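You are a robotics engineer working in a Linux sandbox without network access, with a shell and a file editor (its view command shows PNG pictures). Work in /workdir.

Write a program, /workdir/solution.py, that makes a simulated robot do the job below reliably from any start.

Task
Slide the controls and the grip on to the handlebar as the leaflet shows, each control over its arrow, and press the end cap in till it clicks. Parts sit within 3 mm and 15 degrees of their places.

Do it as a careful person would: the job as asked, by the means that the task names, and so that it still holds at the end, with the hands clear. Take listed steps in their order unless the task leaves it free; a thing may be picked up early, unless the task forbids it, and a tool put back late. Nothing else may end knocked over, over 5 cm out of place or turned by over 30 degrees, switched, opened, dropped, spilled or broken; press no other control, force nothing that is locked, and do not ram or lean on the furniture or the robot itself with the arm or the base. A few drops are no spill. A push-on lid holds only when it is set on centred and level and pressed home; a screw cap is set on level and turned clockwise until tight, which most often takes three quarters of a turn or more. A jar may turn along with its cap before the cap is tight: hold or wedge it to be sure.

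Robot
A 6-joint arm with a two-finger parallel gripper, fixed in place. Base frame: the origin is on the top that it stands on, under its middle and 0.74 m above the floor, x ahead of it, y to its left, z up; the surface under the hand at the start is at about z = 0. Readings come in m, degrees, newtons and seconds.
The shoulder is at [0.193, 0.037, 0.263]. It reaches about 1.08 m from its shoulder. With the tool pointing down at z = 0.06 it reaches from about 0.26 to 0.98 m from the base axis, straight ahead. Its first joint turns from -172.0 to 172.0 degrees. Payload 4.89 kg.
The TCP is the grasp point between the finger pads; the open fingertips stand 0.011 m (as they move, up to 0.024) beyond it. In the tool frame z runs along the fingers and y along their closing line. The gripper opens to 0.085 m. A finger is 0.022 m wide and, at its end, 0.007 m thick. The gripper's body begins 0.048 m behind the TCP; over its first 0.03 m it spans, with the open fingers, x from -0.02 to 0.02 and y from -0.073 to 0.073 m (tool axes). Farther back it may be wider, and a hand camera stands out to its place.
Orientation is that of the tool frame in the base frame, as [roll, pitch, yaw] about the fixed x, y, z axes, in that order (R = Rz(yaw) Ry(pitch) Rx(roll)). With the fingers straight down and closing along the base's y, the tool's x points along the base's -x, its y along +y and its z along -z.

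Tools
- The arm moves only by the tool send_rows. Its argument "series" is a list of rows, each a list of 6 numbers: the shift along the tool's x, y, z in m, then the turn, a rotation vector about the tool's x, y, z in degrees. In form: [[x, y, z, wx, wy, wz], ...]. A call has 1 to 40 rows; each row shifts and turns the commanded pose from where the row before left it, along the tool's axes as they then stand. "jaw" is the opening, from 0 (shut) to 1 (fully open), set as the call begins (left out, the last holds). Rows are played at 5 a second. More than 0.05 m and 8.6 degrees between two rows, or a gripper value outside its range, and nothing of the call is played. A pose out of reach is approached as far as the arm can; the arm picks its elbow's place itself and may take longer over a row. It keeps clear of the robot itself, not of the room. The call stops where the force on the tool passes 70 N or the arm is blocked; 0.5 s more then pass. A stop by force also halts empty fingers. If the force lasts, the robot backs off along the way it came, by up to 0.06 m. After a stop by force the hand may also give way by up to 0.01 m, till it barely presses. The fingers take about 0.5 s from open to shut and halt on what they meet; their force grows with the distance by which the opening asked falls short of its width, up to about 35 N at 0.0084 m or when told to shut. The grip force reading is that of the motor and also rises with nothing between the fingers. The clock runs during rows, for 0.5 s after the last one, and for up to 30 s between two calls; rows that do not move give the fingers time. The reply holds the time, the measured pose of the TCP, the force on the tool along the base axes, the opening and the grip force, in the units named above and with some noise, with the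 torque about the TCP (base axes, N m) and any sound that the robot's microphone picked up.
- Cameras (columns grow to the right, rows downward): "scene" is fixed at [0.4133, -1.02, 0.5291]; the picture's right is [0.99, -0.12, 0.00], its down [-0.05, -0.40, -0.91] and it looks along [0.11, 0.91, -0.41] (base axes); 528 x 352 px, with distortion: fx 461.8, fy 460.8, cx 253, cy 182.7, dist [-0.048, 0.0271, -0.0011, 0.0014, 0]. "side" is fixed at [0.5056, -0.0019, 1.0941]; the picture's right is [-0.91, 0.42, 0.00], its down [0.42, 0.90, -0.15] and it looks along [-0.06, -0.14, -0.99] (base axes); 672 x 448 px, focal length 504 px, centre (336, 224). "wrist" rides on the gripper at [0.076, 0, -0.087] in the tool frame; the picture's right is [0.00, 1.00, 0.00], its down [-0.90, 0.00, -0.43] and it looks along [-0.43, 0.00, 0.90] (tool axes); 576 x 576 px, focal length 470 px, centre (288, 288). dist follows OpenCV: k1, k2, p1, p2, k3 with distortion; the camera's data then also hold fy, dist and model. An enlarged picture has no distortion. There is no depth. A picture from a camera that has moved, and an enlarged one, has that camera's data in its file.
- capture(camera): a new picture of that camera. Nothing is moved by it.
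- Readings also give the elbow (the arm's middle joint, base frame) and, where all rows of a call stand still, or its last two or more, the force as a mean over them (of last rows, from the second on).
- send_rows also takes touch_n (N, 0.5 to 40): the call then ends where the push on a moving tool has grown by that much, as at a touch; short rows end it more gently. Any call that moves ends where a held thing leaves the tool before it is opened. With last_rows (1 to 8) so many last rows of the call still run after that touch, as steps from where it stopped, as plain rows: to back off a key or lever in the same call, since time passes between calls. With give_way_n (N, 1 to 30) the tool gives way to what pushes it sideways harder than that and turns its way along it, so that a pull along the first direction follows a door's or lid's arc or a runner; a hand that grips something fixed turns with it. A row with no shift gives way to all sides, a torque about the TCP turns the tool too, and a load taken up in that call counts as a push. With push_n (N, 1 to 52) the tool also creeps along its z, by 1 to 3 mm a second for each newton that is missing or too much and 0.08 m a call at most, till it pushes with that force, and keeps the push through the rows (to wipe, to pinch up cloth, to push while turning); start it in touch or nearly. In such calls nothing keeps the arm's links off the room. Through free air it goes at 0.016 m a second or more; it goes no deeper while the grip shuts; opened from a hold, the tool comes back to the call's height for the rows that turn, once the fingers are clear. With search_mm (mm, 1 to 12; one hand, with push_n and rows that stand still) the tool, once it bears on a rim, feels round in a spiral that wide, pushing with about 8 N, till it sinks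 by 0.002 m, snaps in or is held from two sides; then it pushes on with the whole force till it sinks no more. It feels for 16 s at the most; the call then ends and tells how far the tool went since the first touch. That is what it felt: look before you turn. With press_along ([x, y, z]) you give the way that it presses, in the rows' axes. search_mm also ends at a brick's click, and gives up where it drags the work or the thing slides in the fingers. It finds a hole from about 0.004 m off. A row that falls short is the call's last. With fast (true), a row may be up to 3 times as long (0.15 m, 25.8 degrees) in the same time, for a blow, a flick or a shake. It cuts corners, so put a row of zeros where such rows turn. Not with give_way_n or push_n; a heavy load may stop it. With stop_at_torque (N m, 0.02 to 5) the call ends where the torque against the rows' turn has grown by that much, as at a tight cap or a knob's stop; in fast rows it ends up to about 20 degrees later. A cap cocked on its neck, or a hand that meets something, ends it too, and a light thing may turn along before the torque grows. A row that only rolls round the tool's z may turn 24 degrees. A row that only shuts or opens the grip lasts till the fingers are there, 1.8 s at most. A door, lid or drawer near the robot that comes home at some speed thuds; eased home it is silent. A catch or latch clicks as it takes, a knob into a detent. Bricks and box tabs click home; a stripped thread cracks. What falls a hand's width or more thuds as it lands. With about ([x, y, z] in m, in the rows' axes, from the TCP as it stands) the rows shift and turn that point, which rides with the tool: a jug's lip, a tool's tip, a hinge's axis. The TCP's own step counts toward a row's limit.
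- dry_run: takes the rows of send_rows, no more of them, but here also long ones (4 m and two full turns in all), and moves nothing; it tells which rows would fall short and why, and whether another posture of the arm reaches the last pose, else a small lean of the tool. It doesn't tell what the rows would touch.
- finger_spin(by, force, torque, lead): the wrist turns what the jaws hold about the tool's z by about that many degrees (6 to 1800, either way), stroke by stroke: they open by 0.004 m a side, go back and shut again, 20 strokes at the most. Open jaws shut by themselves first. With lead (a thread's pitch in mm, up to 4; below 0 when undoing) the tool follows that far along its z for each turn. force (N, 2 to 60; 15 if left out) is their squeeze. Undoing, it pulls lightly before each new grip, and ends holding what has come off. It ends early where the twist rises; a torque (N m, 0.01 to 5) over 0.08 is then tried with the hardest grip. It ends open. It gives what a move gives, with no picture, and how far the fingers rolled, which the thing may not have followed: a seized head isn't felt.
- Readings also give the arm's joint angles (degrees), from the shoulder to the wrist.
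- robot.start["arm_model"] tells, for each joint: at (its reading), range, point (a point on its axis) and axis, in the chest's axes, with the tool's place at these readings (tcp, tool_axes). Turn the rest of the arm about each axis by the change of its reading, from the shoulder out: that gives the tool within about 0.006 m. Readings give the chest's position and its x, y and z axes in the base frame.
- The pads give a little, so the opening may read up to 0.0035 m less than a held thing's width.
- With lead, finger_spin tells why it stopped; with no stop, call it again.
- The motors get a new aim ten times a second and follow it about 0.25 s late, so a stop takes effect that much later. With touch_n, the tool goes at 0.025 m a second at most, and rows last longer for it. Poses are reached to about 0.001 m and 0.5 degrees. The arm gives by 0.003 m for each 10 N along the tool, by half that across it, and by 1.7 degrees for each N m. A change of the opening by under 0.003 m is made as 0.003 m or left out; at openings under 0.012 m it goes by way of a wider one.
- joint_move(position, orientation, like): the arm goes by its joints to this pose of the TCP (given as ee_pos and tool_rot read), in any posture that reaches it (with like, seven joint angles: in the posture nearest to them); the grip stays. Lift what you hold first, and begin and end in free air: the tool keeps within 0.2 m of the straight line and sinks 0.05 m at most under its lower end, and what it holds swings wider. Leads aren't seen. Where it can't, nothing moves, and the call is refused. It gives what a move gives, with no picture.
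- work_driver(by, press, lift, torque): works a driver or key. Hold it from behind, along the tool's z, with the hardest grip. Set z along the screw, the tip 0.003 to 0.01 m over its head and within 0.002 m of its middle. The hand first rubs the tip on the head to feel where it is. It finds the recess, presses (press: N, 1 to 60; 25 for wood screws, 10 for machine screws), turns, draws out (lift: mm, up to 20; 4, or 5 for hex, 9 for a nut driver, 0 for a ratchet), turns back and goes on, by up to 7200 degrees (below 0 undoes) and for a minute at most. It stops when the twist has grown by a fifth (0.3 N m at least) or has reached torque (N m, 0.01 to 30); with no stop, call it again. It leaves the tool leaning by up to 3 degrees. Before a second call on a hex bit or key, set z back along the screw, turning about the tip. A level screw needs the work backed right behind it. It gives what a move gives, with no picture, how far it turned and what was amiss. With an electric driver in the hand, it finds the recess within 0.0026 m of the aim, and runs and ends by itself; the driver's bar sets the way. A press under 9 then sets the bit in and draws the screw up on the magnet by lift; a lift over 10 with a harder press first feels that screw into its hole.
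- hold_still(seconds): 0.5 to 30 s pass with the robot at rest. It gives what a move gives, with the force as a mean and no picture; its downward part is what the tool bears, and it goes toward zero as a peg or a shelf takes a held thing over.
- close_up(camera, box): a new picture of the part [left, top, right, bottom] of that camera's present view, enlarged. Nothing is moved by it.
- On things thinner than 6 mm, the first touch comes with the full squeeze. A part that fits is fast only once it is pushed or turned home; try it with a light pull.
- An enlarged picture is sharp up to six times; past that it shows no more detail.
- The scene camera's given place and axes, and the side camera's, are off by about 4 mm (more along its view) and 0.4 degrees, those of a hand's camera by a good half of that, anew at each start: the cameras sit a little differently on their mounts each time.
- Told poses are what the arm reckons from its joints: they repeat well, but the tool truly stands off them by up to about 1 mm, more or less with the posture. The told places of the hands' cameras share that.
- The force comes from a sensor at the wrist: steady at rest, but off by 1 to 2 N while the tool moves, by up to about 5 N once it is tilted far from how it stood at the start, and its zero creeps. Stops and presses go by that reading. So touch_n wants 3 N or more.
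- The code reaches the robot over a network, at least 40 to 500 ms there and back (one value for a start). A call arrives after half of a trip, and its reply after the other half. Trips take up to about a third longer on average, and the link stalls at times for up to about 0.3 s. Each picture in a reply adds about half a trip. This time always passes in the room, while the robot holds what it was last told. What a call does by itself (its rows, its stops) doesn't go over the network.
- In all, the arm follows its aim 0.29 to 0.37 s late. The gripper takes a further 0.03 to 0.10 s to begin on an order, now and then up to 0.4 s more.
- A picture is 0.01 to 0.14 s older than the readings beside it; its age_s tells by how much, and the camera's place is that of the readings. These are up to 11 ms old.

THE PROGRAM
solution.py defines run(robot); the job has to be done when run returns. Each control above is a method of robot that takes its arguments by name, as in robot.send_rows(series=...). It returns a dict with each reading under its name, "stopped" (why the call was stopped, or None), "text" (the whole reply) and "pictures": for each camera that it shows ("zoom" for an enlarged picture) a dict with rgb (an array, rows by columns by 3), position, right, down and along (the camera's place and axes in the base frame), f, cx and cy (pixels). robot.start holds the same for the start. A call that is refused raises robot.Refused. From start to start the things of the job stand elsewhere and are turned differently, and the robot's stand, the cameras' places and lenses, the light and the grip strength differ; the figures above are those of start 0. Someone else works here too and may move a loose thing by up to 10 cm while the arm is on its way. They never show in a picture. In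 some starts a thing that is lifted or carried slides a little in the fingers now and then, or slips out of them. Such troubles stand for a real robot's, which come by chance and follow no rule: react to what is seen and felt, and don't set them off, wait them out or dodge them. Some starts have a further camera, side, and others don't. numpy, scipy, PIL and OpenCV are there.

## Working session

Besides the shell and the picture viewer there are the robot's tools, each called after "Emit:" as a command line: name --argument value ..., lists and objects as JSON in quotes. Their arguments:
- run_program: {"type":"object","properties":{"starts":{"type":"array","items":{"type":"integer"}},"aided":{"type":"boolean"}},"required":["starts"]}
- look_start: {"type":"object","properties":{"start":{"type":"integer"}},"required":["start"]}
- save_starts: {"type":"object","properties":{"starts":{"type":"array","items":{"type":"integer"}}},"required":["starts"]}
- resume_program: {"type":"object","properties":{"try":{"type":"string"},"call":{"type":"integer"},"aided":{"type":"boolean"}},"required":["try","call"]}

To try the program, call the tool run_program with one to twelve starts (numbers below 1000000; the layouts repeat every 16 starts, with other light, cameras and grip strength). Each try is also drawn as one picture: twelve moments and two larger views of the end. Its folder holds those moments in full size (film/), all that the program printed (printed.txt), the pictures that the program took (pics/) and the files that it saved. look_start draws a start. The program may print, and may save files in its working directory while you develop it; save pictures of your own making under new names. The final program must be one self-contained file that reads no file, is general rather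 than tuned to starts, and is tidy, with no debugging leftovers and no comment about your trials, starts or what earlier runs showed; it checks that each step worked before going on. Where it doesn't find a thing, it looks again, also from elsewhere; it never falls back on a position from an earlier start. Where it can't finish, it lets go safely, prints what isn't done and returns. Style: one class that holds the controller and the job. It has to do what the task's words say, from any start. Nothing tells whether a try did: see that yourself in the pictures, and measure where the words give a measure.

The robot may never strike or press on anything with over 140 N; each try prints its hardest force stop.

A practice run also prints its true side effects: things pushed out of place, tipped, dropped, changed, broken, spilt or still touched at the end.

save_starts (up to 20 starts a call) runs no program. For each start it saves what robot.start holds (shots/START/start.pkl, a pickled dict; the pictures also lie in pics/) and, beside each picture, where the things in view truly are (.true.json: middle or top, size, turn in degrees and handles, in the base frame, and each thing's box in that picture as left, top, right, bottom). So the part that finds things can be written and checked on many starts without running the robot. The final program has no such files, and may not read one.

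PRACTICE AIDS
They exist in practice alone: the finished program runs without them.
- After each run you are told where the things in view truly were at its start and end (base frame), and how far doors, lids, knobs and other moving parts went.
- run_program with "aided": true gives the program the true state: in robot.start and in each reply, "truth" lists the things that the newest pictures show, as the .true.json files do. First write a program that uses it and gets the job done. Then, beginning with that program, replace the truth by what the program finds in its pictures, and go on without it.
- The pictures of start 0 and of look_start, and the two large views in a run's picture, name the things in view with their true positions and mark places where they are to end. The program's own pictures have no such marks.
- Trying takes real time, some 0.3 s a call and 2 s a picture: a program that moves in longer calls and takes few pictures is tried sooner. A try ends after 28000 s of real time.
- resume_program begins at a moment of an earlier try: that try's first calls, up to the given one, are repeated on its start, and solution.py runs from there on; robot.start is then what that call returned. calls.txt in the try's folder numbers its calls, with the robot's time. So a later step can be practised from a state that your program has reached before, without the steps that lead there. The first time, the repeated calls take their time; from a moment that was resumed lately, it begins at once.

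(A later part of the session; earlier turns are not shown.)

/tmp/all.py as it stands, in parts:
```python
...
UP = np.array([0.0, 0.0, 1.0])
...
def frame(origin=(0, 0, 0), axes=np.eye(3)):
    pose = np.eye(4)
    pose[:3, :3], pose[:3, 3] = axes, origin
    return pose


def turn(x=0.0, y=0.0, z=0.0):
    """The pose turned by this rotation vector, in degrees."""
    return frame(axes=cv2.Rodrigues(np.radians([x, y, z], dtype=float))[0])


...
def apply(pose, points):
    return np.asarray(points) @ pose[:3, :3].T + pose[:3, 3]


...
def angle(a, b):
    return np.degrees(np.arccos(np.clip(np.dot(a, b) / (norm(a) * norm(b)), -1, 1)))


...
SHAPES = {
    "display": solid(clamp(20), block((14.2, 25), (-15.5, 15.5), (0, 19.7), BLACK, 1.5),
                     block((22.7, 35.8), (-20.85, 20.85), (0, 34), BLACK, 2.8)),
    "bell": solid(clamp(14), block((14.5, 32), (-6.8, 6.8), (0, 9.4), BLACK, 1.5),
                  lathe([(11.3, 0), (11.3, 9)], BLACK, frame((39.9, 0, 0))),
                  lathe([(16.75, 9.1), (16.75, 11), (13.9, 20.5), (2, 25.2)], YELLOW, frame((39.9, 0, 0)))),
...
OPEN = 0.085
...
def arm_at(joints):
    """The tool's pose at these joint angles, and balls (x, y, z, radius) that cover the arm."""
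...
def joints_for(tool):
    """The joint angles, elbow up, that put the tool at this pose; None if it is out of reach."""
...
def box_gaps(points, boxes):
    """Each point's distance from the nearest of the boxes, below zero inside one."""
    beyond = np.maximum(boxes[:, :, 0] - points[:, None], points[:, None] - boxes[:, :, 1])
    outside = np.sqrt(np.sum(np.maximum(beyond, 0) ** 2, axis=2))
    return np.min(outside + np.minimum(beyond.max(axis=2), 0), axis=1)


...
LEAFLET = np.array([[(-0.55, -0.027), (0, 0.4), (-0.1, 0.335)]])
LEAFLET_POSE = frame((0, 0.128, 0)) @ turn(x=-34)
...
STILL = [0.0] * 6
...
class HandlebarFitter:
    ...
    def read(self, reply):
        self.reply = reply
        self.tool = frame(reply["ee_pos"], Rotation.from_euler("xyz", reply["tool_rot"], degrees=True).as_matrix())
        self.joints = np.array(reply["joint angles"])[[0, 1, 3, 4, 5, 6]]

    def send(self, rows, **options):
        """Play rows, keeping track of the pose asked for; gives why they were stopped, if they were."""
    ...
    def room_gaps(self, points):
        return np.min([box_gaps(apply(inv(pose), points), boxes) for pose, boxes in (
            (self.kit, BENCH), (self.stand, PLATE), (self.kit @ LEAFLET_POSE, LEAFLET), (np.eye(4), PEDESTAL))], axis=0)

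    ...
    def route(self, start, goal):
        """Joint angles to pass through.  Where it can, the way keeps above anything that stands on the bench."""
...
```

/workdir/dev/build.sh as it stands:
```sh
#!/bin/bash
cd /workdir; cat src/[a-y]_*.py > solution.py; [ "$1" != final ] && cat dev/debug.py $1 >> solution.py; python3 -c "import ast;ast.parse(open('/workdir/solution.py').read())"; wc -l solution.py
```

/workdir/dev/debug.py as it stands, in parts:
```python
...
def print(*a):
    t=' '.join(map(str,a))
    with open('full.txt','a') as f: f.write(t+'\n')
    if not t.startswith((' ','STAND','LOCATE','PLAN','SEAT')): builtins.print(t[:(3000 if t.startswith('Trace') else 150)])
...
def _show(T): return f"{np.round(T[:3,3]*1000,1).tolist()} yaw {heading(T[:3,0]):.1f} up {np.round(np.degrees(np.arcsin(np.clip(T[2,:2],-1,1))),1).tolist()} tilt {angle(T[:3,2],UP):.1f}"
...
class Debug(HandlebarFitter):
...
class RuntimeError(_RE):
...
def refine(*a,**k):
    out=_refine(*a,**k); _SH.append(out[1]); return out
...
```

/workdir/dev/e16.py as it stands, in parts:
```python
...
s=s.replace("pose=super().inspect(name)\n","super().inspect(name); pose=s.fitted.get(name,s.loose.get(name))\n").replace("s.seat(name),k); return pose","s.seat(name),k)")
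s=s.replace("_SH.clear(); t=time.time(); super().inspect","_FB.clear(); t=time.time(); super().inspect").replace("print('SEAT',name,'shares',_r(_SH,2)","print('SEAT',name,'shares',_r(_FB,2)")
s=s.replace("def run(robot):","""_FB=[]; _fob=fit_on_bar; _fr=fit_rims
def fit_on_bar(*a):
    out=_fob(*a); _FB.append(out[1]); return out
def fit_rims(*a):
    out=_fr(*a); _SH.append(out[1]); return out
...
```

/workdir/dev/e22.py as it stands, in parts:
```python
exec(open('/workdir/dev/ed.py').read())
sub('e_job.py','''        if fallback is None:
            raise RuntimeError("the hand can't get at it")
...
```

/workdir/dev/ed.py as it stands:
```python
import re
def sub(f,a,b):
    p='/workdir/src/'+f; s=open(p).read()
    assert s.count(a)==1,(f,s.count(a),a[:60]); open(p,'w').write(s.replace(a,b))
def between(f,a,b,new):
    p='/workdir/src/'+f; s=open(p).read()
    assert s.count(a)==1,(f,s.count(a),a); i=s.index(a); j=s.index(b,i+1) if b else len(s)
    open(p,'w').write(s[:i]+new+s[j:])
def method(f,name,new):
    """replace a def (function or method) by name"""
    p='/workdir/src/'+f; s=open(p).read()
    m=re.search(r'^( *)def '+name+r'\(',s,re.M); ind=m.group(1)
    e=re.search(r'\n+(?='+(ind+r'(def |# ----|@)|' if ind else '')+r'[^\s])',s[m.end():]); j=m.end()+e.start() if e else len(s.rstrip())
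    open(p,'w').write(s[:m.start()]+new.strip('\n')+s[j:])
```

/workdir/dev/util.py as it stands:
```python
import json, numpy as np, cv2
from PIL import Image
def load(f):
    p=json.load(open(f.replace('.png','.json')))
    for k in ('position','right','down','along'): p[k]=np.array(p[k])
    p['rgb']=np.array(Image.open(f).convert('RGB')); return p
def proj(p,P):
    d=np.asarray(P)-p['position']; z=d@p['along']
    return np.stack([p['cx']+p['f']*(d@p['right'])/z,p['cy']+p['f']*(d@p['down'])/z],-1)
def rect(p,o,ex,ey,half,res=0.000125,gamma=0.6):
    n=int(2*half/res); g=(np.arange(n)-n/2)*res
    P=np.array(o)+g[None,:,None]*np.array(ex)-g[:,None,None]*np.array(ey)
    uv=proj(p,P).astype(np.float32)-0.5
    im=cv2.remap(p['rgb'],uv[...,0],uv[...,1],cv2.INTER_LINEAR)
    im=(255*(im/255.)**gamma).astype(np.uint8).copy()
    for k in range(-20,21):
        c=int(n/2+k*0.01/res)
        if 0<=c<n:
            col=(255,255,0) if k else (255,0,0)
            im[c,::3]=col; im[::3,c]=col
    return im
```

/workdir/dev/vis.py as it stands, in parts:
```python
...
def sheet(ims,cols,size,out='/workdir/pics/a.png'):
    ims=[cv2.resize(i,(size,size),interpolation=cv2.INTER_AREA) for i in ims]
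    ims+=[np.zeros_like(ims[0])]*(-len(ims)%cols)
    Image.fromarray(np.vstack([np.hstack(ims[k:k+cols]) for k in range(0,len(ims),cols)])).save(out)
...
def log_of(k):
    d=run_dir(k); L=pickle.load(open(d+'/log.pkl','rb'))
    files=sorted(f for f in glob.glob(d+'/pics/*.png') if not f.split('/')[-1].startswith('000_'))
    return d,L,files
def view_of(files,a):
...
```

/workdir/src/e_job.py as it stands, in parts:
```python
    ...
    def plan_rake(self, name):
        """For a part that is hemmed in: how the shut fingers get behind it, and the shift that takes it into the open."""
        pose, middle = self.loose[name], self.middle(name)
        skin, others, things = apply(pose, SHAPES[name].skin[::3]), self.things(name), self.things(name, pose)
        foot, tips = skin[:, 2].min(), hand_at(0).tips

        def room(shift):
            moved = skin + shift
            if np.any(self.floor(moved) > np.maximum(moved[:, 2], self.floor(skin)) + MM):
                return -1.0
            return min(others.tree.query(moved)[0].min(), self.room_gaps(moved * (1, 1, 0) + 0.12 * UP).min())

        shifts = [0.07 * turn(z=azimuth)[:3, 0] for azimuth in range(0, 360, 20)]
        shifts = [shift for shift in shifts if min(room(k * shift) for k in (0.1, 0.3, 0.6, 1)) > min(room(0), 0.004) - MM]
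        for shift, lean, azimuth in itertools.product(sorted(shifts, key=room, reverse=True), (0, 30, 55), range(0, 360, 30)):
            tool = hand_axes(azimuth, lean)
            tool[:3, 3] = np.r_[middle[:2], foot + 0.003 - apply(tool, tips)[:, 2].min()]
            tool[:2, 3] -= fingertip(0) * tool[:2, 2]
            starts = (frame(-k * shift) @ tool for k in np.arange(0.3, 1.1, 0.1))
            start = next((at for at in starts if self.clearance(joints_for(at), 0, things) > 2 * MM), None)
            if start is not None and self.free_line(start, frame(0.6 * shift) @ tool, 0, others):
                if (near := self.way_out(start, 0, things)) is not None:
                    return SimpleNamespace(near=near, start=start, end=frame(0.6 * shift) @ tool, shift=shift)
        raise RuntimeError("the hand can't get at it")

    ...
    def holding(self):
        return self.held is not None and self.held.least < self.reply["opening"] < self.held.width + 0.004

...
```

```bash
cd /workdir; cat > dev/e23.py <<'E'
exec(open('/workdir/dev/ed.py').read())
sub('e_job.py','''            return min(others.tree.query(moved)[0].min(), self.room_gaps(moved * (1, 1, 0) + 0.12 * UP).min())
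''','''            return min(others.tree.query(moved)[0].min(), self.room_gaps(moved * (1, 1, 0) + 0.12 * UP).min(),
                       box_gaps(apply(inv(self.kit @ LEAFLET_POSE), moved), LEAFLET).min())
''')
sub('e_job.py',"(0, 30, 55), range(0, 360, 30)):","(0, 30, 50, 65), range(0, 360, 30)):")
E
python3 dev/e23.py; python3 dev/t22.py 1049,5122,5023,5031,1032 0 | cut -c1-200
cat > dev/chaos.py <<'E'
# practice only: let parts go in mid-carry, to exercise the recovery
_rng=np.random.default_rng(); _dropped=collections.Counter()
_travel=Debug.travel; _sight=Debug.sight_bar
def _drop(s):
    _dropped[s.held.name]+=1; print('DROP',s.held.name,_show(inv(s.stand)@s.tool@s.held.pose))
    s.send([STILL]*3,jaw=min(1,(s.held.width+.008)/OPEN)); s.send([STILL]*4,jaw=s.jaw/OPEN)
def travel(s,goal):
    if s.held and s.holding() and _dropped[s.held.name]<1 and _rng.uniform()<.75:
        way=s.route(s.joints,joints_for(goal))
        if way:
            js=np.concatenate([np.linspace(a,b,int(np.abs(np.subtract(a,b)).max())+2) for a,b in zip(way,way[1:])])
            try: _travel(s,arm_at(js[int(_rng.uniform(.05,.999)*len(js))])[0])
            except RuntimeError as e: print('chaos',e)
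            if s.holding(): _drop(s)
            raise RuntimeError('dropped')
    _travel(s,goal)
Debug.travel=travel
E
bash dev/build.sh dev/chaos.py
```

```text
1049 L15 bell (-0.1, 1, 0.6) at [19.0, -32.0] RAKE lean 65 to [-10.0, -95.0] -> [0.0, 0.0, 1.0] mount 43s
5122 L0 bell (-0.1, 1, 0.6) at [-34.0, 7.0] FAIL rake 34s
5023 L3 cap (0, 0, -1) at [-26.0, 98.0] RAKE lean 65 to [-95.0, 110.0] -> [1.0, 0.0, 0.0] mount 23s
5031 L14 lever (-0.42, -1, 0) at [50.0, -26.0] FAIL rake 21s
1032 L6 cap (1, 0, 0) at [-28.0, 66.0] RAKE lean 50 to [36.0, 96.0] -> [0.8, 0.0, 0.6] mount 20s
1925 solution.py
```

Emit:
run_program --starts '[19,37,38,39]' --aided true

```text
start 19: the program ran to its end; ended at 1581 s after 609 calls; force stops 0; side effects: cockpit throttle on the floor; picture: runs/033_start19/film.png
truly, at the start (base frame, m): clip-on display middle [0.301, -0.313, 0.026], turned 71.0 degrees; bike bell middle [0.177, -0.305, 0.013], turned 175.0 degrees; cut-out brake lever middle [0.325, -0.207, 0.073], turned -165.0 degrees; blue paddle throttle middle [0.25, -0.691, 0.02], turned 72.0 degrees; grip collar middle [0.336, -0.599, 0.014], turned -137.0 degrees; rubber grip middle [0.374, -0.727, 0.054], turned -38.0 degrees; bar end cap middle [0.442, -0.56, 0.021], turned 108.0 degrees; handlebar stand middle [0.335, -0.46, 0.118], turned -90.0 degrees; handlebar kit board middle [0.325, -0.46, 0.005], turned -90.0 degrees
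truly, at the end (base frame, m): clip-on display middle [0.328, -0.46, 0.066], turned -89.0 degrees; bike bell middle [0.336, -0.442, 0.082], turned 178.0 degrees; cut-out brake lever middle [0.361, -0.457, 0.147], turned 90.0 degrees; blue paddle throttle middle [-0.322, -0.976, -0.723], turned -114.0 degrees; grip collar middle [0.336, -0.599, 0.014], turned -137.0 degrees; rubber grip middle [0.374, -0.727, 0.054], turned -38.0 degrees; bar end cap middle [0.63, -0.539, 0.013], turned -106.0 degrees; handlebar stand middle [0.335, -0.46, 0.118], turned -90.0 degrees; handlebar kit board middle [0.325, -0.46, 0.005], turned -90.0 degrees
DROP display [72.4, -199.7, 133.1] yaw 129.7 up [0.1, -0.1] tilt 0.1
display: dropped
display: there is no free way for the arm
display: the arm didn't arrive (stopped in row 12: the held thing left the tool; the commanded pose is now the measured one)
display: the arm didn't arrive (stopped in row 21: the held thing left the tool; the commanded pose is now the measured one)
DROP bell [-115.5, -108.4, 198.6] yaw 177.3 up [-0.0, -0.2] tilt 0.2
bell: dropped
DROP lever [17.0, -27.0, 309.6] yaw 89.7 up [0.0, -0.0] tilt 0.0
lever: dropped
DROP throttle [-22.4, -47.6, 274.6] yaw 1.0 up [-0.2, -0.4] tilt 0.5
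throttle: dropped
Not done: the throttle isn't at its place: it isn't to be seen; not on the bar: throttle, collar, grip, cap
END real 1901 cpu 201 calls 609 pictures 223 sim 1580.2

start 37: the program ran to its end; ended at 1241 s after 491 calls; force stops 0; side effects: none; picture: runs/033_start37/film.png
truly, at the start (base frame, m): clip-on display middle [0.379, 0.007, 0.026], turned -20.0 degrees; bike bell middle [0.57, -0.301, 0.017], turned 40.0 degrees; cut-out brake lever middle [0.33, 0.103, 0.073], turned 153.0 degrees; blue paddle throttle middle [0.657, -0.268, 0.02], turned -30.0 degrees; grip collar middle [0.419, 0.066, 0.014], turned -118.0 degrees; rubber grip middle [0.799, -0.303, 0.016], turned 44.0 degrees; bar end cap middle [0.677, -0.173, 0.021], turned 36.0 degrees; handlebar leaflet middle [0.524, 0.289, 0.133], turned -44.0 degrees
truly, at the end (base frame, m): clip-on display middle [0.522, -0.058, 0.066], turned -45.0 degrees; bike bell middle [0.515, -0.04, 0.082], turned -138.0 degrees; cut-out brake lever middle [0.543, -0.035, 0.147], turned 133.0 degrees; blue paddle throttle middle [0.537, -0.063, 0.114], turned 46.0 degrees; grip collar middle [0.527, -0.053, 0.13], turned 75.0 degrees; rubber grip middle [0.527, -0.053, 0.18], turned 6.0 degrees; bar end cap middle [0.527, -0.053, 0.224], turned 19.0 degrees; handlebar stand middle [0.527, -0.053, 0.118], turned -45.0 degrees; handlebar kit board middle [0.52, -0.06, 0.005], turned -45.0 degrees; handlebar leaflet middle [0.524, 0.289, 0.133], turned -44.0 degrees
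DROP lever [99.5, -122.4, 168.9] yaw 66.8 up [-0.8, -2.1] tilt 2.2
lever: dropped
DROP throttle [12.8, -17.0, 247.7] yaw 0.2 up [-0.0, 0.0] tilt 0.0
throttle: dropped
DROP grip [272.4, -220.5, 225.6] yaw 45.2 up [0.0, 0.1] tilt 0.1
grip: dropped
All parts are at their places.
END real 1568 cpu 113 calls 491 pictures 143 sim 1239.6

start 38: the program ran to its end; ended at 1104 s after 498 calls; force stops 0; side effects: none; picture: runs/033_start38/film.png
truly, at the start (base frame, m): clip-on display middle [0.494, -0.058, 0.026], turned 34.0 degrees; bike bell middle [0.576, -0.288, 0.022], turned 177.0 degrees; cut-out brake lever middle [0.393, 0.013, 0.073], turned 38.0 degrees; blue paddle throttle middle [0.772, -0.349, 0.02], turned 4.0 degrees; grip collar middle [0.73, -0.053, 0.005], turned 88.0 degrees; rubber grip middle [0.708, -0.262, 0.054], turned 168.0 degrees; bar end cap middle [0.804, -0.129, 0.012], turned -60.0 degrees; handlebar stand middle [0.598, -0.124, 0.118], turned -45.0 degrees; handlebar kit board middle [0.59, -0.131, 0.005], turned -45.0 degrees
truly, at the end (base frame, m): clip-on display middle [0.593, -0.129, 0.066], turned -45.0 degrees; bike bell middle [0.585, -0.111, 0.082], turned -135.0 degrees; cut-out brake lever middle [0.614, -0.105, 0.147], turned 134.0 degrees; blue paddle throttle middle [0.609, -0.134, 0.114], turned 49.0 degrees; grip collar middle [0.598, -0.124, 0.13], turned 55.0 degrees; rubber grip middle [0.598, -0.124, 0.18], turned 157.0 degrees; bar end cap middle [0.598, -0.124, 0.224], turned 167.0 degrees; handlebar stand middle [0.598, -0.124, 0.118], turned -45.0 degrees; handlebar kit board middle [0.591, -0.131, 0.005], turned -45.0 degrees; handlebar leaflet middle [0.567, 0.245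, 0.133], turned -45.0 degrees
DROP display [-138.7, -32.5, 150.5] yaw -166.7 up [-17.7, 0.9] tilt 17.8
display: dropped
DROP bell [100.5, -112.6, 96.1] yaw 143.4 up [1.6, -3.2] tilt 3.6
bell: dropped
DROP lever [-251.1, -38.7, 82.3] yaw -29.2 up [-5.2, 17.9] tilt 18.7
lever: dropped
DROP throttle [259.1, -26.9, 149.7] yaw -39.7 up [-1.6, 0.5] tilt 1.7
throttle: dropped
DROP collar [57.4, 101.2, 98.0] yaw -32.2 up [3.4, -0.7] tilt 3.5
collar: dropped
DROP cap [96.3, 80.9, 170.0] yaw 45.7 up [0.0, -0.1] tilt 0.1
cap: dropped
All parts are at their places.
END real 1467 cpu 133 calls 498 pictures 154 sim 1103.8

start 39: the program ran to its end; ended at 1105 s after 504 calls; force stops 0; side effects: none; picture: runs/033_start39/film.png
truly, at the start (base frame, m): clip-on display middle [0.61, -0.275, 0.026], turned -4.0 degrees; bike bell middle [0.324, -0.225, 0.022], turned 90.0 degrees; cut-out brake lever middle [0.678, -0.361, 0.073], turned -17.0 degrees; blue paddle throttle middle [0.205, -0.2, 0.019], turned 162.0 degrees; grip collar middle [0.351, -0.498, 0.005], turned -174.0 degrees; rubber grip middle [0.191, -0.434, 0.054], turned -83.0 degrees; bar end cap middle [0.291, -0.468, 0.012], turned -79.0 degrees; handlebar stand middle [0.44, -0.335, 0.118], turned -180.0 degrees; handlebar kit board middle [0.44, -0.325, 0.005], turned -180.0 degrees; handlebar leaflet middle [0.713, -0.569, 0.133], turned 179.0 degrees
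truly, at the end (base frame, m): clip-on display middle [0.44, -0.328, 0.066], turned 180.0 degrees; bike bell middle [0.457, -0.336, 0.082], turned 87.0 degrees; cut-out brake lever middle [0.442, -0.36, 0.147], turned 1.0 degrees; blue paddle throttle middle [0.425, -0.335, 0.114], turned -88.0 degrees; grip collar middle [0.44, -0.335, 0.13], turned -104.0 degrees; rubber grip middle [0.44, -0.335, 0.18], turned -144.0 degrees; bar end cap middle [0.44, -0.335, 0.224], turned -13.0 degrees; handlebar stand middle [0.44, -0.335, 0.118], turned 180.0 degrees; handlebar kit board middle [0.44, -0.325, 0.005], turned 180.0 degrees; handlebar leaflet middle [0.713, -0.569, 0.133], turned 179.0 degrees
DROP display [71.3, 6.9, 358.8] yaw -90.0 up [-0.0, -0.1] tilt 0.1
display: dropped
DROP bell [90.2, -96.9, 209.6] yaw -179.6 up [-2.1, -0.1] tilt 2.1
bell: dropped
DROP lever [-112.3, -18.9, 208.6] yaw 85.3 up [-0.3, -0.1] tilt 0.3
lever: dropped
DROP throttle [210.8, -64.5, 152.6] yaw -90.3 up [-12.2, -4.8] tilt 13.1
throttle: dropped
DROP collar [-59.1, 214.8, 287.8] yaw -14.3 up [0.5, 33.8] tilt 33.8
collar: dropped
DROP cap [38.5, 70.7, 204.3] yaw 160.6 up [-0.1, -0.1] tilt 0.1
cap: dropped
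All parts are at their places.
END real 1455 cpu 158 calls 504 pictures 158 sim 1104.4
```

```bash
cd /workdir; grep -v '^    #' runs/033_start19/full.txt | grep -v 'spot time' | cut -c1-210 | head -60
```

```text
STAND [334.7, -459.5, -0.0] yaw -90.0 up [0.0, 0.0] tilt 0.0 fix [-1.09, -2.75, 0.94, -0.11, -0.08, -0.32] skew [-1.04, -0.34, -0.28] white [158.  155.5 147. ] {'name': 'handlebar stand', 'centre': [0.335, -0.4
  SPOT display 0.88 [294.2, -311.6, 9.0] yaw -15.0 up [0.0, 0.0] tilt 0.0 TRUE [293.9, -310.6] z[9.0, 43.0] yaw -19.0 tilt 0
  SPOT lever 0.86 [333.4, -228.7, 9.0] yaw 105.0 up [0.0, 0.0] tilt 0.0 TRUE [331.3, -230.7] z[9.0, 138.0] yaw 105.0 tilt 0
  SPOT bell 0.81 [178.0, -322.5, 0.0] yaw 90.0 up [0.0, 0.0] tilt 0.0 TRUE [175.4, -322.9] z[0.0, 26.0] yaw 85.0 tilt 0
  SPOT cap 0.43 [436.0, -540.1, 14.8] yaw 105.0 up [56.2, 0.0] tilt 56.2 TRUE [442.0, -560.0] z[9.0, 33.0] yaw 18.0 tilt 0
  SPOT cap 0.90 [442.2, -558.3, 9.0] yaw 0.0 up [0.0, 0.0] tilt 0.0 TRUE [442.0, -560.0] z[9.0, 33.0] yaw 18.0 tilt 0
  SPOT collar 0.90 [335.7, -597.6, 9.0] yaw 0.0 up [0.0, 0.0] tilt 0.0 TRUE [336.0, -599.0] z[9.0, 19.0] yaw 133.0 tilt 0
  SPOT throttle 0.87 [234.4, -686.9, 9.0] yaw -15.0 up [0.0, 0.0] tilt 0.0 TRUE [235.1, -686.1] z[9.0, 31.0] yaw -18.0 tilt 0
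  SPOT grip 0.71 [374.2, -725.9, 9.0] yaw 0.0 up [0.0, 0.0] tilt 0.0 TRUE [374.0, -727.0] z[9.0, 99.0] yaw -128.0 tilt 0
  FIT display call 14 t 27.5
LOCATE display merit 0.87 share 0.69 [294.1, -310.7, 8.5] yaw -19.1 up [-0.0, -0.0] tilt 0.0 TRUE [293.9, -310.6] z[9.0, 43.0] yaw -19.0 tilt 0 (1.6s)
PLAN display cost -17.0 lean 0 az 95 w 30.8 open 47 q [-73.0, 23.0, 142.0, 165.0, 90.0, -54.0] RESTAGE (5.9s)
  TAKE share [0.84] shift [-0.1, 0.1, 0.1] w 0.0307
  HOLD display change [-0.6, 0.3, 1.5, 0.2, -1.6, -0.5] shares [0.94] in tool [0.8, 0.0, 24.1] axis -0.3 [292.8, -310.3, 59.4] yaw -19.5 up [1.7, 0.2] tilt 1.7 TRUE [294.0, -310.4] z[58.0, 92.0] yaw -20.0 tilt 
DROP display [72.4, -199.7, 133.1] yaw 129.7 up [0.1, -0.1] tilt 0.1
display: dropped
  SPOT display 0.81 [100.5, -555.5, 0.0] yaw -135.0 up [0.0, 0.0] tilt 0.0 TRUE [84.8, -570.4] z[-14.0, 37.0] yaw 46.0 tilt 161
LOCATE display merit 0.83 share 0.71 [97.7, -555.5, 24.5] yaw -134.0 up [18.9, -0.2] tilt 161.1 TRUE [84.8, -570.4] z[-14.0, 37.0] yaw 46.0 tilt 161 (1.7s)
PLAN display cost -19.4 lean 56 az 180 w 30.8 open 47 q [-83.0, 59.0, 123.0, 226.0, 130.0, -146.0] RESTAGE (5.7s)
  TAKE share [0.68] shift [-0.7, -0.7, 0.1] w 0.0319
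  HOLD display change [0.3, -0.1, -1.6, -0.3, -0.5, 0.0] shares [0.99] in tool [6.5, -0.1, 5.8] axis 0.4 [97.4, -555.9, 75.8] yaw -133.9 up [18.5, 0.1] tilt 161.5 TRUE [83.8, -570.4] z[35.0, 86.0] yaw 46.0 tilt
display: there is no free way for the arm
LOCATE display merit 0.82 share 0.73 [75.8, -559.3, 24.6] yaw 47.1 up [19.3, -0.2] tilt 160.7 TRUE [89.1, -545.5] z[-14.0, 37.0] yaw -133.0 tilt 161 (1.5s)
PLAN display cost -19.4 lean 64 az 180 w 30.8 open 47 q [-111.0, 62.0, 67.0, 66.0, 71.0, 10.0] RESTAGE (5.1s)
  TAKE share [0.76] shift [0.0, -0.0, 0.1] w 0.0316
  HOLD display change [0.5, 0.7, -1.0, -0.2, -0.5, -0.0] shares [0.98] in tool [7.5, 0.0, 6.5] axis 0.1 [76.2, -559.4, 75.4] yaw 47.3 up [18.8, 0.0] tilt 161.2 TRUE [90.1, -544.5] z[36.0, 87.0] yaw -133.0 tilt 
LOCATE display merit 0.93 share 0.76 [77.3, -563.2, 35.8] yaw 45.9 up [-89.7, -0.1] tilt 89.7 TRUE [82.2, -555.5] z[0.0, 58.0] yaw 60.0 tilt 90 (0.7s)
PLAN display cost -11.8 lean -37 az -180 w 30.8 open 47 q [-94.0, 43.0, 132.0, 210.0, 105.0, 21.0] direct (1.6s)
  TAKE share [0.93] shift [0.1, 0.1, -0.1] w 0.0307
  HOLD display change [0.3, 0.2, 0.3, 0.0, -0.7, -0.1] shares [0.95] in tool [-12.6, 0.0, 24.1] axis 0.2 [77.1, -563.2, 85.1] yaw 55.5 up [-89.0, -0.1] tilt 89.0 TRUE [81.2, -555.5] z[50.0, 107.0] yaw 60.0 tilt
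display: the arm didn't arrive (stopped in row 12: the held thing left the tool; the commanded pose is now the measured one)
  SPOT display 0.74 [132.5, -673.3, 0.0] yaw 150.0 up [0.0, 0.0] tilt 0.0 TRUE [117.7, -678.3] z[-10.0, 44.0] yaw 45.0 tilt 90
LOCATE display merit 0.78 share 0.77 [139.5, -665.0, 15.3] yaw 135.6 up [12.8, -77.2] tilt 90.4 TRUE [117.7, -678.3] z[-10.0, 44.0] yaw 45.0 tilt 90 (1.2s)
PLAN display cost -4.0 lean 61 az -90 w 57.6 open 74 q [-104.0, 78.0, 31.0, 49.0, 70.0, 26.0] RESTAGE (4.6s)
  TAKE share [0.74] shift [0.4, -0.4, 0.1] w 0.0576
  HOLD display change [2.3, 0.8, -1.1, 0.0, -0.8, 0.1] shares [0.98] in tool [1.8, 7.1, 27.2] axis 0.9 [138.9, -663.0, 65.0] yaw 136.0 up [12.7, -77.3] tilt 90.7 TRUE [116.8, -676.4] z[40.0, 94.0] yaw 46.0 tilt
display: the arm didn't arrive (stopped in row 21: the held thing left the tool; the commanded pose is now the measured one)
  SPOT display 0.71 [54.7, -638.8, 0.0] yaw 45.0 up [0.0, 0.0] tilt 0.0 TRUE [54.0, -638.6] z[0.0, 34.0] yaw 48.0 tilt 0
LOCATE display merit 0.88 share 0.65 [54.1, -637.5, -0.1] yaw 48.4 up [0.0, -0.0] tilt 0.0 TRUE [54.0, -638.6] z[0.0, 34.0] yaw 48.0 tilt 0 (1.3s)
PLAN display cost -9.7 lean 45 az 0 w 41.8 open 58 q [-90.0, 52.0, 118.0, 207.0, 118.0, -148.0] direct (1.8s)
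  TAKE share [0.67] shift [-0.1, -0.4, 0.0] w 0.042
  HOLD display change [-0.0, 0.5, 1.6, -0.0, -1.2, -0.2] shares [0.84] in tool [7.4, 0.1, 47.2] axis 0.0 [53.8, -637.9, 51.4] yaw 48.0 up [1.3, 0.0] tilt 1.3 TRUE [54.0, -638.6] z[50.0, 84.0] yaw 48.0 tilt 0
  BAR moved [0.54, 0.05] share 1.0
  HOLD display change [0.2, -0.1, 0.0, -0.4, -0.3, 0.1] shares [0.79, 0.79, 0.59, 0.78, 0.78, 0.5, 0.79, 0.79, 0.57] in tool [7.2, -0.1, 47.0] axis 0.4 [310.2, -501.9, 245.5] yaw -180.0 up [0.2, -0.3] tilt 0.4 
  MOUNT cost 1.2 drop 0 lean 47 az -90 q [-99.0, 30.0, 130.0, 151.0, 44.0, 76.0]
  THREAD True [-0.0, -0.5, 219.3] yaw -90.2 up [-0.1, 0.3] tilt 0.3
SEAT display shares [0.82] [0.2, -0.1, 0.1] yaw -0.3 up [-1.8, -0.2] tilt 1.8 TRUE [335.5, -460.0] z[48.0, 84.0] yaw -180.0 tilt 2 (15s)
  FIT bell call 158 t 415.6
LOCATE bell merit 0.78 share 0.67 [174.8, -321.8, -0.5] yaw 84.6 up [-0.0, 0.0] tilt 0.0 TRUE [175.4, -322.9] z[0.0, 26.0] yaw 85.0 tilt 0 (0.4s)
PLAN bell cost 0.7 lean 52 az 160 w 30.8 open 40 q [-102.0, 36.0, 117.0, 102.0, 80.0, 8.0] direct (6.4s)
  TAKE share [0.73] shift [0.4, 0.5, 0.0] w 0.0307
  HOLD bell change [-0.1, 0.0, 0.6, -0.3, -0.1, 0.0] shares [0.91] in tool [-15.0, 0.0, 25.7] axis -0.2 [175.1, -321.1, 50.4] yaw 84.7 up [0.1, -0.3] tilt 0.4 TRUE [175.4, -321.9] z[50.0, 76.0] yaw 85.0 tilt 0
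DROP bell [-115.5, -108.4, 198.6] yaw 177.3 up [-0.0, -0.2] tilt 0.2
bell: dropped
  SPOT bell 0.85 [225.8, -354.0, 9.0] yaw 90.0 up [0.0, 0.0] tilt 0.0 TRUE [224.4, -354.0] z[9.0, 35.0] yaw 88.0 tilt 0
LOCATE bell merit 0.85 share 0.71 [224.1, -353.1, 8.4] yaw 87.5 up [-0.0, 0.0] tilt 0.0 TRUE [224.4, -354.0] z[9.0, 35.0] yaw 88.0 tilt 0 (0.6s)
PLAN bell cost -4.7 lean 52 az 142 w 30.8 open 47 q [-102.0, 36.0, 118.0, 105.0, 67.0, 19.0] direct (5.1s)
  TAKE share [0.77] shift [0.6, 0.3, 0.0] w 0.0307
  HOLD bell change [0.1, 0.4, 0.2, -1.6, -1.2, -1.4] shares [0.9] in tool [-13.1, 0.2, 24.1] axis -0.4 [224.4, -352.3, 58.6] yaw 86.5 up [1.3, -1.6] tilt 2.1 TRUE [223.7, -353.0] z[59.0, 85.0] yaw 86.0 tilt 0
  BAR moved [0.16, 0.34] share 1.0
```

```bash
cd /workdir; for s in 37 38 39; do echo == $s; grep -E '^(LOCATE|DROP|RAKE|PLAN)' runs/033_start$s/full.txt | sed -E 's/up \[[^]]*\] //; s/q \[[^]]*\] //' | cut -c1-150; done
```

```text
== 37
LOCATE display merit 0.87 share 0.68 [382.6, 14.3, 8.5] yaw -110.0 tilt 0.0 TRUE [381.6, 14.0] z[9.0, 43.0] yaw -110.0 tilt 0 (1.2s)
PLAN display cost -9.7 lean 45 az -0 w 41.8 open 58 direct (2.5s)
LOCATE bell merit 0.82 share 0.59 [562.6, -284.1, 4.8] yaw -48.8 tilt 24.5 TRUE [558.4, -287.2] z[-2.0, 37.0] yaw -50.0 tilt 21 (0.6s)
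PLAN bell cost -3.6 lean 39 az 142 w 30.8 open 40 direct (6.4s)
LOCATE lever merit 0.81 share 0.70 [321.7, 80.8, 7.7] yaw 63.1 tilt 0.0 TRUE [318.9, 81.2] z[9.0, 138.0] yaw 63.0 tilt 0 (0.4s)
PLAN lever cost -3.6 lean 45 az -92 w 10.4 open 26 RESTAGE (7.3s)
LOCATE lever merit 0.87 share 0.74 [460.7, -276.1, -1.3] yaw 1.4 tilt 3.4 TRUE [459.5, -272.4] z[0.0, 129.0] yaw 1.0 tilt 0 (0.3s)
PLAN lever cost -12.1 lean 53 az -160 w 30.8 open 47 direct (2.4s)
DROP lever [99.5, -122.4, 168.9] yaw 66.8 tilt 2.2
LOCATE lever merit 0.81 share 0.72 [491.9, -277.4, 14.9] yaw -69.1 tilt 89.8 TRUE [463.8, -317.1] z[-11.0, 39.0] yaw -166.0 tilt 91 (0.4s)
PLAN lever cost 7.0 lean 23 az 91 w 10.4 open 26 RESTAGE (5.8s)
LOCATE lever merit 0.79 share 0.71 [467.3, -296.4, -1.2] yaw 22.4 tilt 0.0 TRUE [465.3, -294.2] z[0.0, 129.0] yaw 22.0 tilt 0 (0.4s)
PLAN lever cost -10.5 lean 60 az -160 w 30.8 open 47 direct (2.4s)
LOCATE throttle merit 0.88 share 0.70 [665.5, -254.6, 7.5] yaw -120.4 tilt 0.0 TRUE [664.8, -254.4] z[9.0, 31.0] yaw -120.0 tilt 0 (1.1s)
PLAN throttle cost -15.1 lean 45 az -20 w 38.7 open 55 direct (6.0s)
DROP throttle [12.8, -17.0, 247.7] yaw 0.2 tilt 0.0
LOCATE throttle merit 0.63 share 0.68 [535.3, -149.1, 20.9] yaw 32.4 tilt 41.3 TRUE [538.0, -154.1] z[4.0, 52.0] yaw 27.0 tilt 39 (1.1s)
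PLAN throttle cost -16.8 lean -32 az 142 w 38.7 open 48 RESTAGE (8.2s)
LOCATE throttle merit 0.85 share 0.71 [480.7, -287.4, -1.0] yaw 99.6 tilt 0.0 TRUE [480.7, -287.5] z[0.0, 22.0] yaw 100.0 tilt 0 (1.1s)
PLAN throttle cost -16.0 lean 52 az -0 w 38.7 open 55 direct (4.8s)
LOCATE collar merit 0.81 share 0.84 [419.4, 66.8, 8.5] yaw 2.2 tilt 0.0 TRUE [418.0, 66.0] z[9.0, 19.0] yaw 152.0 tilt 0 (0.1s)
PLAN collar cost -4.4 lean 53 az -0 w 34.8 open 51 direct (4.0s)
LOCATE grip merit 0.93 share 0.85 [768.7, -270.3, 15.1] yaw 6.2 tilt 90.1 TRUE [799.0, -303.0] z[-7.0, 39.0] yaw -46.0 tilt 90 (0.3s)
PLAN grip cost -17.8 lean 22 az 180 w 32.6 open 49 RESTAGE (0.8s)
DROP grip [272.4, -220.5, 225.6] yaw 45.2 tilt 0.1
LOCATE grip merit 0.94 share 0.91 [598.0, -418.4, 14.7] yaw -121.7 tilt 89.9 TRUE [636.0, -441.0] z[-5.0, 37.0] yaw 150.0 tilt 90 (0.1s)
PLAN grip cost -19.5 lean 53 az -180 w 32.6 open 49 RESTAGE (0.6s)
LOCATE grip merit 0.72 share 0.98 [563.4, -398.8, -0.9] yaw 0.2 tilt 0.0 TRUE [563.0, -399.0] z[0.0, 90.0] yaw -68.0 tilt 0 (0.1s)
PLAN grip cost -20.0 lean -0 az -54 w 32.6 open 49 direct (0.4s)
LOCATE cap merit 0.97 share 0.76 [677.4, -173.2, 7.7] yaw 1.7 tilt 0.0 TRUE [677.0, -173.0] z[9.0, 33.0] yaw -54.0 tilt 0 (0.7s)
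PLAN cap cost -6.4 lean 0 az -14 w 32.0 open 48 direct (0.7s)
== 38
LOCATE display merit 0.88 share 0.70 [490.4, -52.2, 8.3] yaw -55.5 tilt 0.0 TRUE [489.8, -51.8] z[9.0, 43.0] yaw -56.0 tilt 0 (1.2s)
PLAN display cost -16.0 lean -0 az -158 w 30.8 open 47 RESTAGE (5.7s)
LOCATE display merit 0.92 share 0.76 [521.3, 10.1, 8.8] yaw 59.8 tilt 0.0 TRUE [521.1, 10.6] z[9.0, 43.0] yaw 59.0 tilt 0 (2.0s)
PLAN display cost -11.6 lean 52 az -180 w 30.8 open 47 direct (2.8s)
DROP display [-138.7, -32.5, 150.5] yaw -166.7 tilt 17.8
LOCATE display merit 0.87 share 0.70 [486.3, -57.4, 8.7] yaw 144.4 tilt 0.0 TRUE [487.1, -57.4] z[9.0, 43.0] yaw 144.0 tilt 0 (1.2s)
PLAN display cost -14.0 lean -0 az -158 w 30.8 open 47 RESTAGE (5.0s)
LOCATE display merit 0.92 share 0.71 [394.3, -324.0, -0.3] yaw -0.2 tilt 0.0 TRUE [394.5, -323.0] z[0.0, 34.0] yaw 0.0 tilt 0 (1.0s)
PLAN display cost -9.7 lean 45 az 0 w 41.8 open 58 direct (1.5s)
LOCATE bell merit 0.88 share 0.76 [575.9, -306.2, 8.8] yaw 87.7 tilt 1.7 TRUE [575.1, -306.0] z[9.0, 35.0] yaw 87.0 tilt 0 (0.3s)
PLAN bell cost -5.4 lean 53 az 142 w 30.8 open 47 direct (5.8s)
DROP bell [100.5, -112.6, 96.1] yaw 143.4 tilt 3.6
LOCATE bell merit 0.81 share 0.72 [593.4, -280.0, 8.5] yaw 107.4 tilt 0.0 TRUE [593.3, -279.2] z[9.0, 35.0] yaw 107.0 tilt 0 (0.6s)
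PLAN bell cost -3.8 lean 60 az 142 w 30.8 open 47 direct (5.5s)
LOCATE lever merit 0.75 share 0.62 [376.6, 30.0, 8.9] yaw -51.6 tilt 0.0 TRUE [377.9, 32.3] z[9.0, 138.0] yaw -52.0 tilt 0 (0.5s)
PLAN lever cost -12.7 lean 52 az 160 w 30.8 open 47 direct (4.4s)
DROP lever [-251.1, -38.7, 82.3] yaw -29.2 tilt 18.7
LOCATE lever merit 0.84 share 0.65 [393.5, 25.6, 8.5] yaw -86.9 tilt 0.0 TRUE [395.7, 26.5] z[9.0, 138.0] yaw -87.0 tilt 0 (0.4s)
PLAN lever cost -14.1 lean 52 az -160 w 30.8 open 47 direct (2.6s)
LOCATE throttle merit 0.83 share 0.72 [770.4, -334.0, 8.9] yaw -84.9 tilt 0.0 TRUE [770.9, -333.3] z[9.0, 31.0] yaw -86.0 tilt 0 (1.1s)
PLAN throttle cost -16.2 lean 45 az -20 w 38.7 open 55 direct (6.9s)
DROP throttle [259.1, -26.9, 149.7] yaw -39.7 tilt 1.7
LOCATE throttle merit 0.61 share 0.82 [751.0, -328.3, 28.2] yaw -28.7 tilt 90.2 TRUE [766.6, -331.3] z[1.0, 51.0] yaw -119.0 tilt 90 (0.5s)
PLAN throttle cost -1.5 lean 61 az 90 w 69.1 open 85 RESTAGE (8.8s)
LOCATE throttle merit 0.90 share 0.66 [556.8, -364.2, 0.1] yaw -0.3 tilt 0.0 TRUE [556.3, -363.7] z[0.0, 22.0] yaw -1.0 tilt 0 (1.0s)
PLAN throttle cost -17.1 lean 53 az -0 w 38.7 open 55 direct (4.8s)
LOCATE collar merit 0.83 share 0.80 [730.1, -53.1, -0.3] yaw -2.4 tilt 0.0 TRUE [730.0, -53.0] z[0.0, 10.0] yaw -2.0 tilt 0 (0.2s)
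PLAN collar cost -3.9 lean 52 az -0 w 34.8 open 44 direct (4.2s)
DROP collar [57.4, 101.2, 98.0] yaw -32.2 tilt 3.5
LOCATE collar merit 0.82 share 0.79 [709.8, -92.5, 9.1] yaw -2.4 tilt 0.0 TRUE [710.0, -92.0] z[9.0, 19.0] yaw 6.0 tilt 0 (0.2s)
PLAN collar cost -0.6 lean 45 az 0 w 34.8 open 40 direct (4.3s)
LOCATE grip merit 0.87 share 0.99 [707.7, -262.7, 9.2] yaw -2.8 tilt 0.0 TRUE [708.0, -262.0] z[9.0, 99.0] yaw 78.0 tilt 0 (0.1s)
PLAN grip cost -20.0 lean 0 az -117 w 32.6 open 49 direct (0.6s)
LOCATE cap merit 0.97 share 0.68 [803.7, -129.0, -0.2] yaw 19.6 tilt 0.0 TRUE [804.0, -129.0] z[0.0, 24.0] yaw -150.0 tilt 0 (0.7s)
PLAN cap cost -6.4 lean 0 az -138 w 32.0 open 48 direct (0.7s)
DROP cap [96.3, 80.9, 170.0] yaw 45.7 tilt 0.1
LOCATE cap merit 0.91 share 0.68 [722.5, -136.9, 15.3] yaw 73.8 tilt 59.7 TRUE [724.0, -147.0] z[2.0, 41.0] yaw -171.0 tilt 58 (0.7s)
PLAN cap cost -4.5 lean -52 az 0 w 32.0 open 48 direct (0.7s)
== 39
LOCATE display merit 0.90 share 0.75 [610.4, -267.7, 8.5] yaw -94.5 tilt 0.0 TRUE [610.5, -267.5] z[9.0, 43.0] yaw -94.0 tilt 0 (1.4s)
PLAN display cost -14.4 lean 53 az -180 w 30.8 open 47 direct (2.8s)
DROP display [71.3, 6.9, 358.8] yaw -90.0 tilt 0.1
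LOCATE display merit 0.90 share 0.64 [387.7, -457.8, 8.4] yaw 89.8 tilt 0.2 TRUE [388.0, -458.5] z[9.0, 43.0] yaw 90.0 tilt 0 (2.1s)
PLAN display cost -16.0 lean -0 az 94 w 30.8 open 47 RESTAGE (5.8s)
LOCATE display merit 0.92 share 0.67 [524.1, -149.4, -0.7] yaw 40.1 tilt 0.0 TRUE [524.3, -149.8] z[0.0, 34.0] yaw 40.0 tilt 0 (1.1s)
PLAN display cost -11.4 lean 53 az -180 w 30.8 open 47 direct (1.6s)
LOCATE bell merit 0.86 share 0.63 [305.8, -224.7, 8.1] yaw 0.1 tilt 0.0 TRUE [306.0, -225.0] z[9.0, 35.0] yaw 0.0 tilt 0 (0.3s)
PLAN bell cost -3.3 lean 53 az 0 w 30.8 open 47 direct (6.2s)
DROP bell [90.2, -96.9, 209.6] yaw -179.6 tilt 2.1
LOCATE bell merit 0.79 share 0.59 [343.9, -235.6, 8.4] yaw -2.6 tilt 0.0 TRUE [344.0, -236.1] z[9.0, 35.0] yaw -3.0 tilt 0 (0.3s)
PLAN bell cost -2.3 lean 52 az -160 w 30.8 open 47 direct (4.9s)
LOCATE lever merit 0.84 share 0.63 [682.3, -336.8, 8.2] yaw -107.5 tilt 0.0 TRUE [685.2, -337.6] z[9.0, 138.0] yaw -107.0 tilt 0 (0.4s)
PLAN lever cost -11.0 lean 53 az 160 w 30.8 open 47 direct (4.1s)
DROP lever [-112.3, -18.9, 208.6] yaw 85.3 tilt 0.3
LOCATE lever merit 0.79 share 0.68 [557.0, -311.6, 8.2] yaw -84.2 tilt 2.1 TRUE [558.4, -311.6] z[9.0, 138.0] yaw -84.0 tilt 0 (0.7s)
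PLAN lever cost -9.8 lean 53 az -180 w 30.8 open 47 direct (2.6s)
LOCATE throttle merit 0.82 share 0.68 [200.1, -216.2, 11.6] yaw 71.0 tilt 14.4 TRUE [200.1, -214.9] z[-1.0, 39.0] yaw 72.0 tilt 13 (1.0s)
PLAN throttle cost -16.3 lean 31 az -142 w 38.7 open 55 direct (7.2s)
DROP throttle [210.8, -64.5, 152.6] yaw -90.3 tilt 13.1
LOCATE throttle merit 0.61 share 0.74 [224.8, -294.2, 28.1] yaw -5.8 tilt 90.6 TRUE [239.4, -300.6] z[1.0, 51.0] yaw 84.0 tilt 90 (1.0s)
PLAN throttle cost -20.0 lean 2 az -98 w 22.0 open 38 RESTAGE (10.8s)
LOCATE throttle merit 0.58 share 0.64 [513.9, -153.4, 19.0] yaw -10.0 tilt 89.6 TRUE [528.3, -160.5] z[-8.0, 42.0] yaw 80.0 tilt 90 (1.0s)
PLAN throttle cost -0.9 lean 60 az -90 w 69.1 open 85 RESTAGE (9.0s)
LOCATE throttle merit 0.88 share 0.73 [538.3, -156.5, -0.5] yaw 120.7 tilt 0.0 TRUE [539.1, -157.5] z[0.0, 22.0] yaw 121.0 tilt 0 (1.1s)
PLAN throttle cost -16.2 lean 45 az -160 w 38.7 open 55 direct (5.6s)
LOCATE collar merit 0.80 share 0.80 [351.1, -498.0, -0.3] yaw 3.9 tilt 0.0 TRUE [351.0, -498.0] z[0.0, 10.0] yaw 96.0 tilt 0 (0.2s)
PLAN collar cost -4.0 lean 45 az 0 w 34.8 open 51 direct (5.6s)
DROP collar [-59.1, 214.8, 287.8] yaw -14.3 tilt 33.8
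LOCATE collar merit 0.82 share 0.79 [414.7, -482.0, -0.3] yaw -1.7 tilt 0.0 TRUE [415.0, -482.0] z[0.0, 10.0] yaw 13.0 tilt 0 (0.2s)
PLAN collar cost -3.9 lean 52 az 0 w 34.8 open 44 direct (5.8s)
LOCATE grip merit 0.78 share 0.99 [190.7, -433.6, 8.8] yaw 4.9 tilt 0.0 TRUE [191.0, -434.0] z[9.0, 99.0] yaw -173.0 tilt 0 (0.1s)
PLAN grip cost -20.0 lean -0 az -101 w 32.6 open 49 direct (1.1s)
LOCATE cap merit 0.96 share 0.68 [290.9, -466.9, -0.2] yaw 28.8 tilt 0.0 TRUE [291.0, -468.0] z[0.0, 24.0] yaw -169.0 tilt 0 (0.6s)
PLAN cap cost -6.4 lean -0 az 171 w 32.0 open 48 direct (1.5s)
DROP cap [38.5, 70.7, 204.3] yaw 160.6 tilt 0.1
LOCATE cap merit 0.76 share 0.76 [401.1, -405.2, 22.8] yaw 3.9 tilt 0.0 TRUE [401.0, -406.0] z[23.0, 47.0] yaw 141.0 tilt 0 (0.6s)
PLAN cap cost -4.0 lean 53 az -0 w 32.0 open 48 direct (2.3s)
```

```bash
cd /workdir; grep -h '^DROP' runs/033_*/full.txt | wc -l; cat > dev/t36.py <<'E'
exec(open('/workdir/dev/vis.py').read())
ims=[]; sh=SHAPES['throttle']
for d in sorted(glob.glob('/workdir/runs/03[013]_*')):
    d,L,files=log_of(d)
    for e in L:
        if e['kind']!='locate' or e['name']!='throttle': continue
        vs=[view_of(files,a) for a in e['views']]
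        flip=e['pose']@frame((0,0,.022))@turn(x=180)
        r=[refine(sh,p,vs,(3,3,3,5,5,5),(2.5,1.5,1,.7))[1] for p in (e['pose'],flip)]
        print(d[-11:],round(angle(e['pose'][:3,2],UP)),np.round(r,2))
        if d[-11:] in('033_start38','033_start39') and len(ims)<12:
            for v in vs[0:3]: ims.append((255*np.clip(v.raw/np.percentile(v.raw,90),0,1)**.6).astype(np.uint8)[110:-110,110:-110])
sheet(ims[:12],3,400)
E
python3 dev/t36.py
```

```text
19
030_start22 0 [0.72 0.69]
030_start23 15 [0.73 0.68]
030_start26 9 [0.7  0.68]
030_start27 0 [0.67 0.63]
030_start29 23 [0.73 0.69]
030_start32 0 [0.78 0.75]
030_start32 0 [0.72 0.72]
031_start30 0 [0.67 0.65]
031_start31 0 [0.7  0.64]
031_start31 0 [0.71 0.66]
031_start33 0 [0.74 0.68]
031_start34 0 [0.75 0.71]
031_start36 0 [0.71 0.68]
031_start36 0 [0.73 0.69]
033_start19 0 [0.67 0.68]
033_start37 0 [0.71 0.68]
033_start37 41 [0.7  0.68]
033_start37 0 [0.71 0.65]
033_start38 0 [0.71 0.7 ]
033_start38 90 [0.85 0.76]
033_start38 0 [0.66 0.63]
033_start39 14 [0.68 0.66]
033_start39 91 [0.76 0.67]
033_start39 90 [0.63 0.53]
033_start39 0 [0.74 0.68]
```

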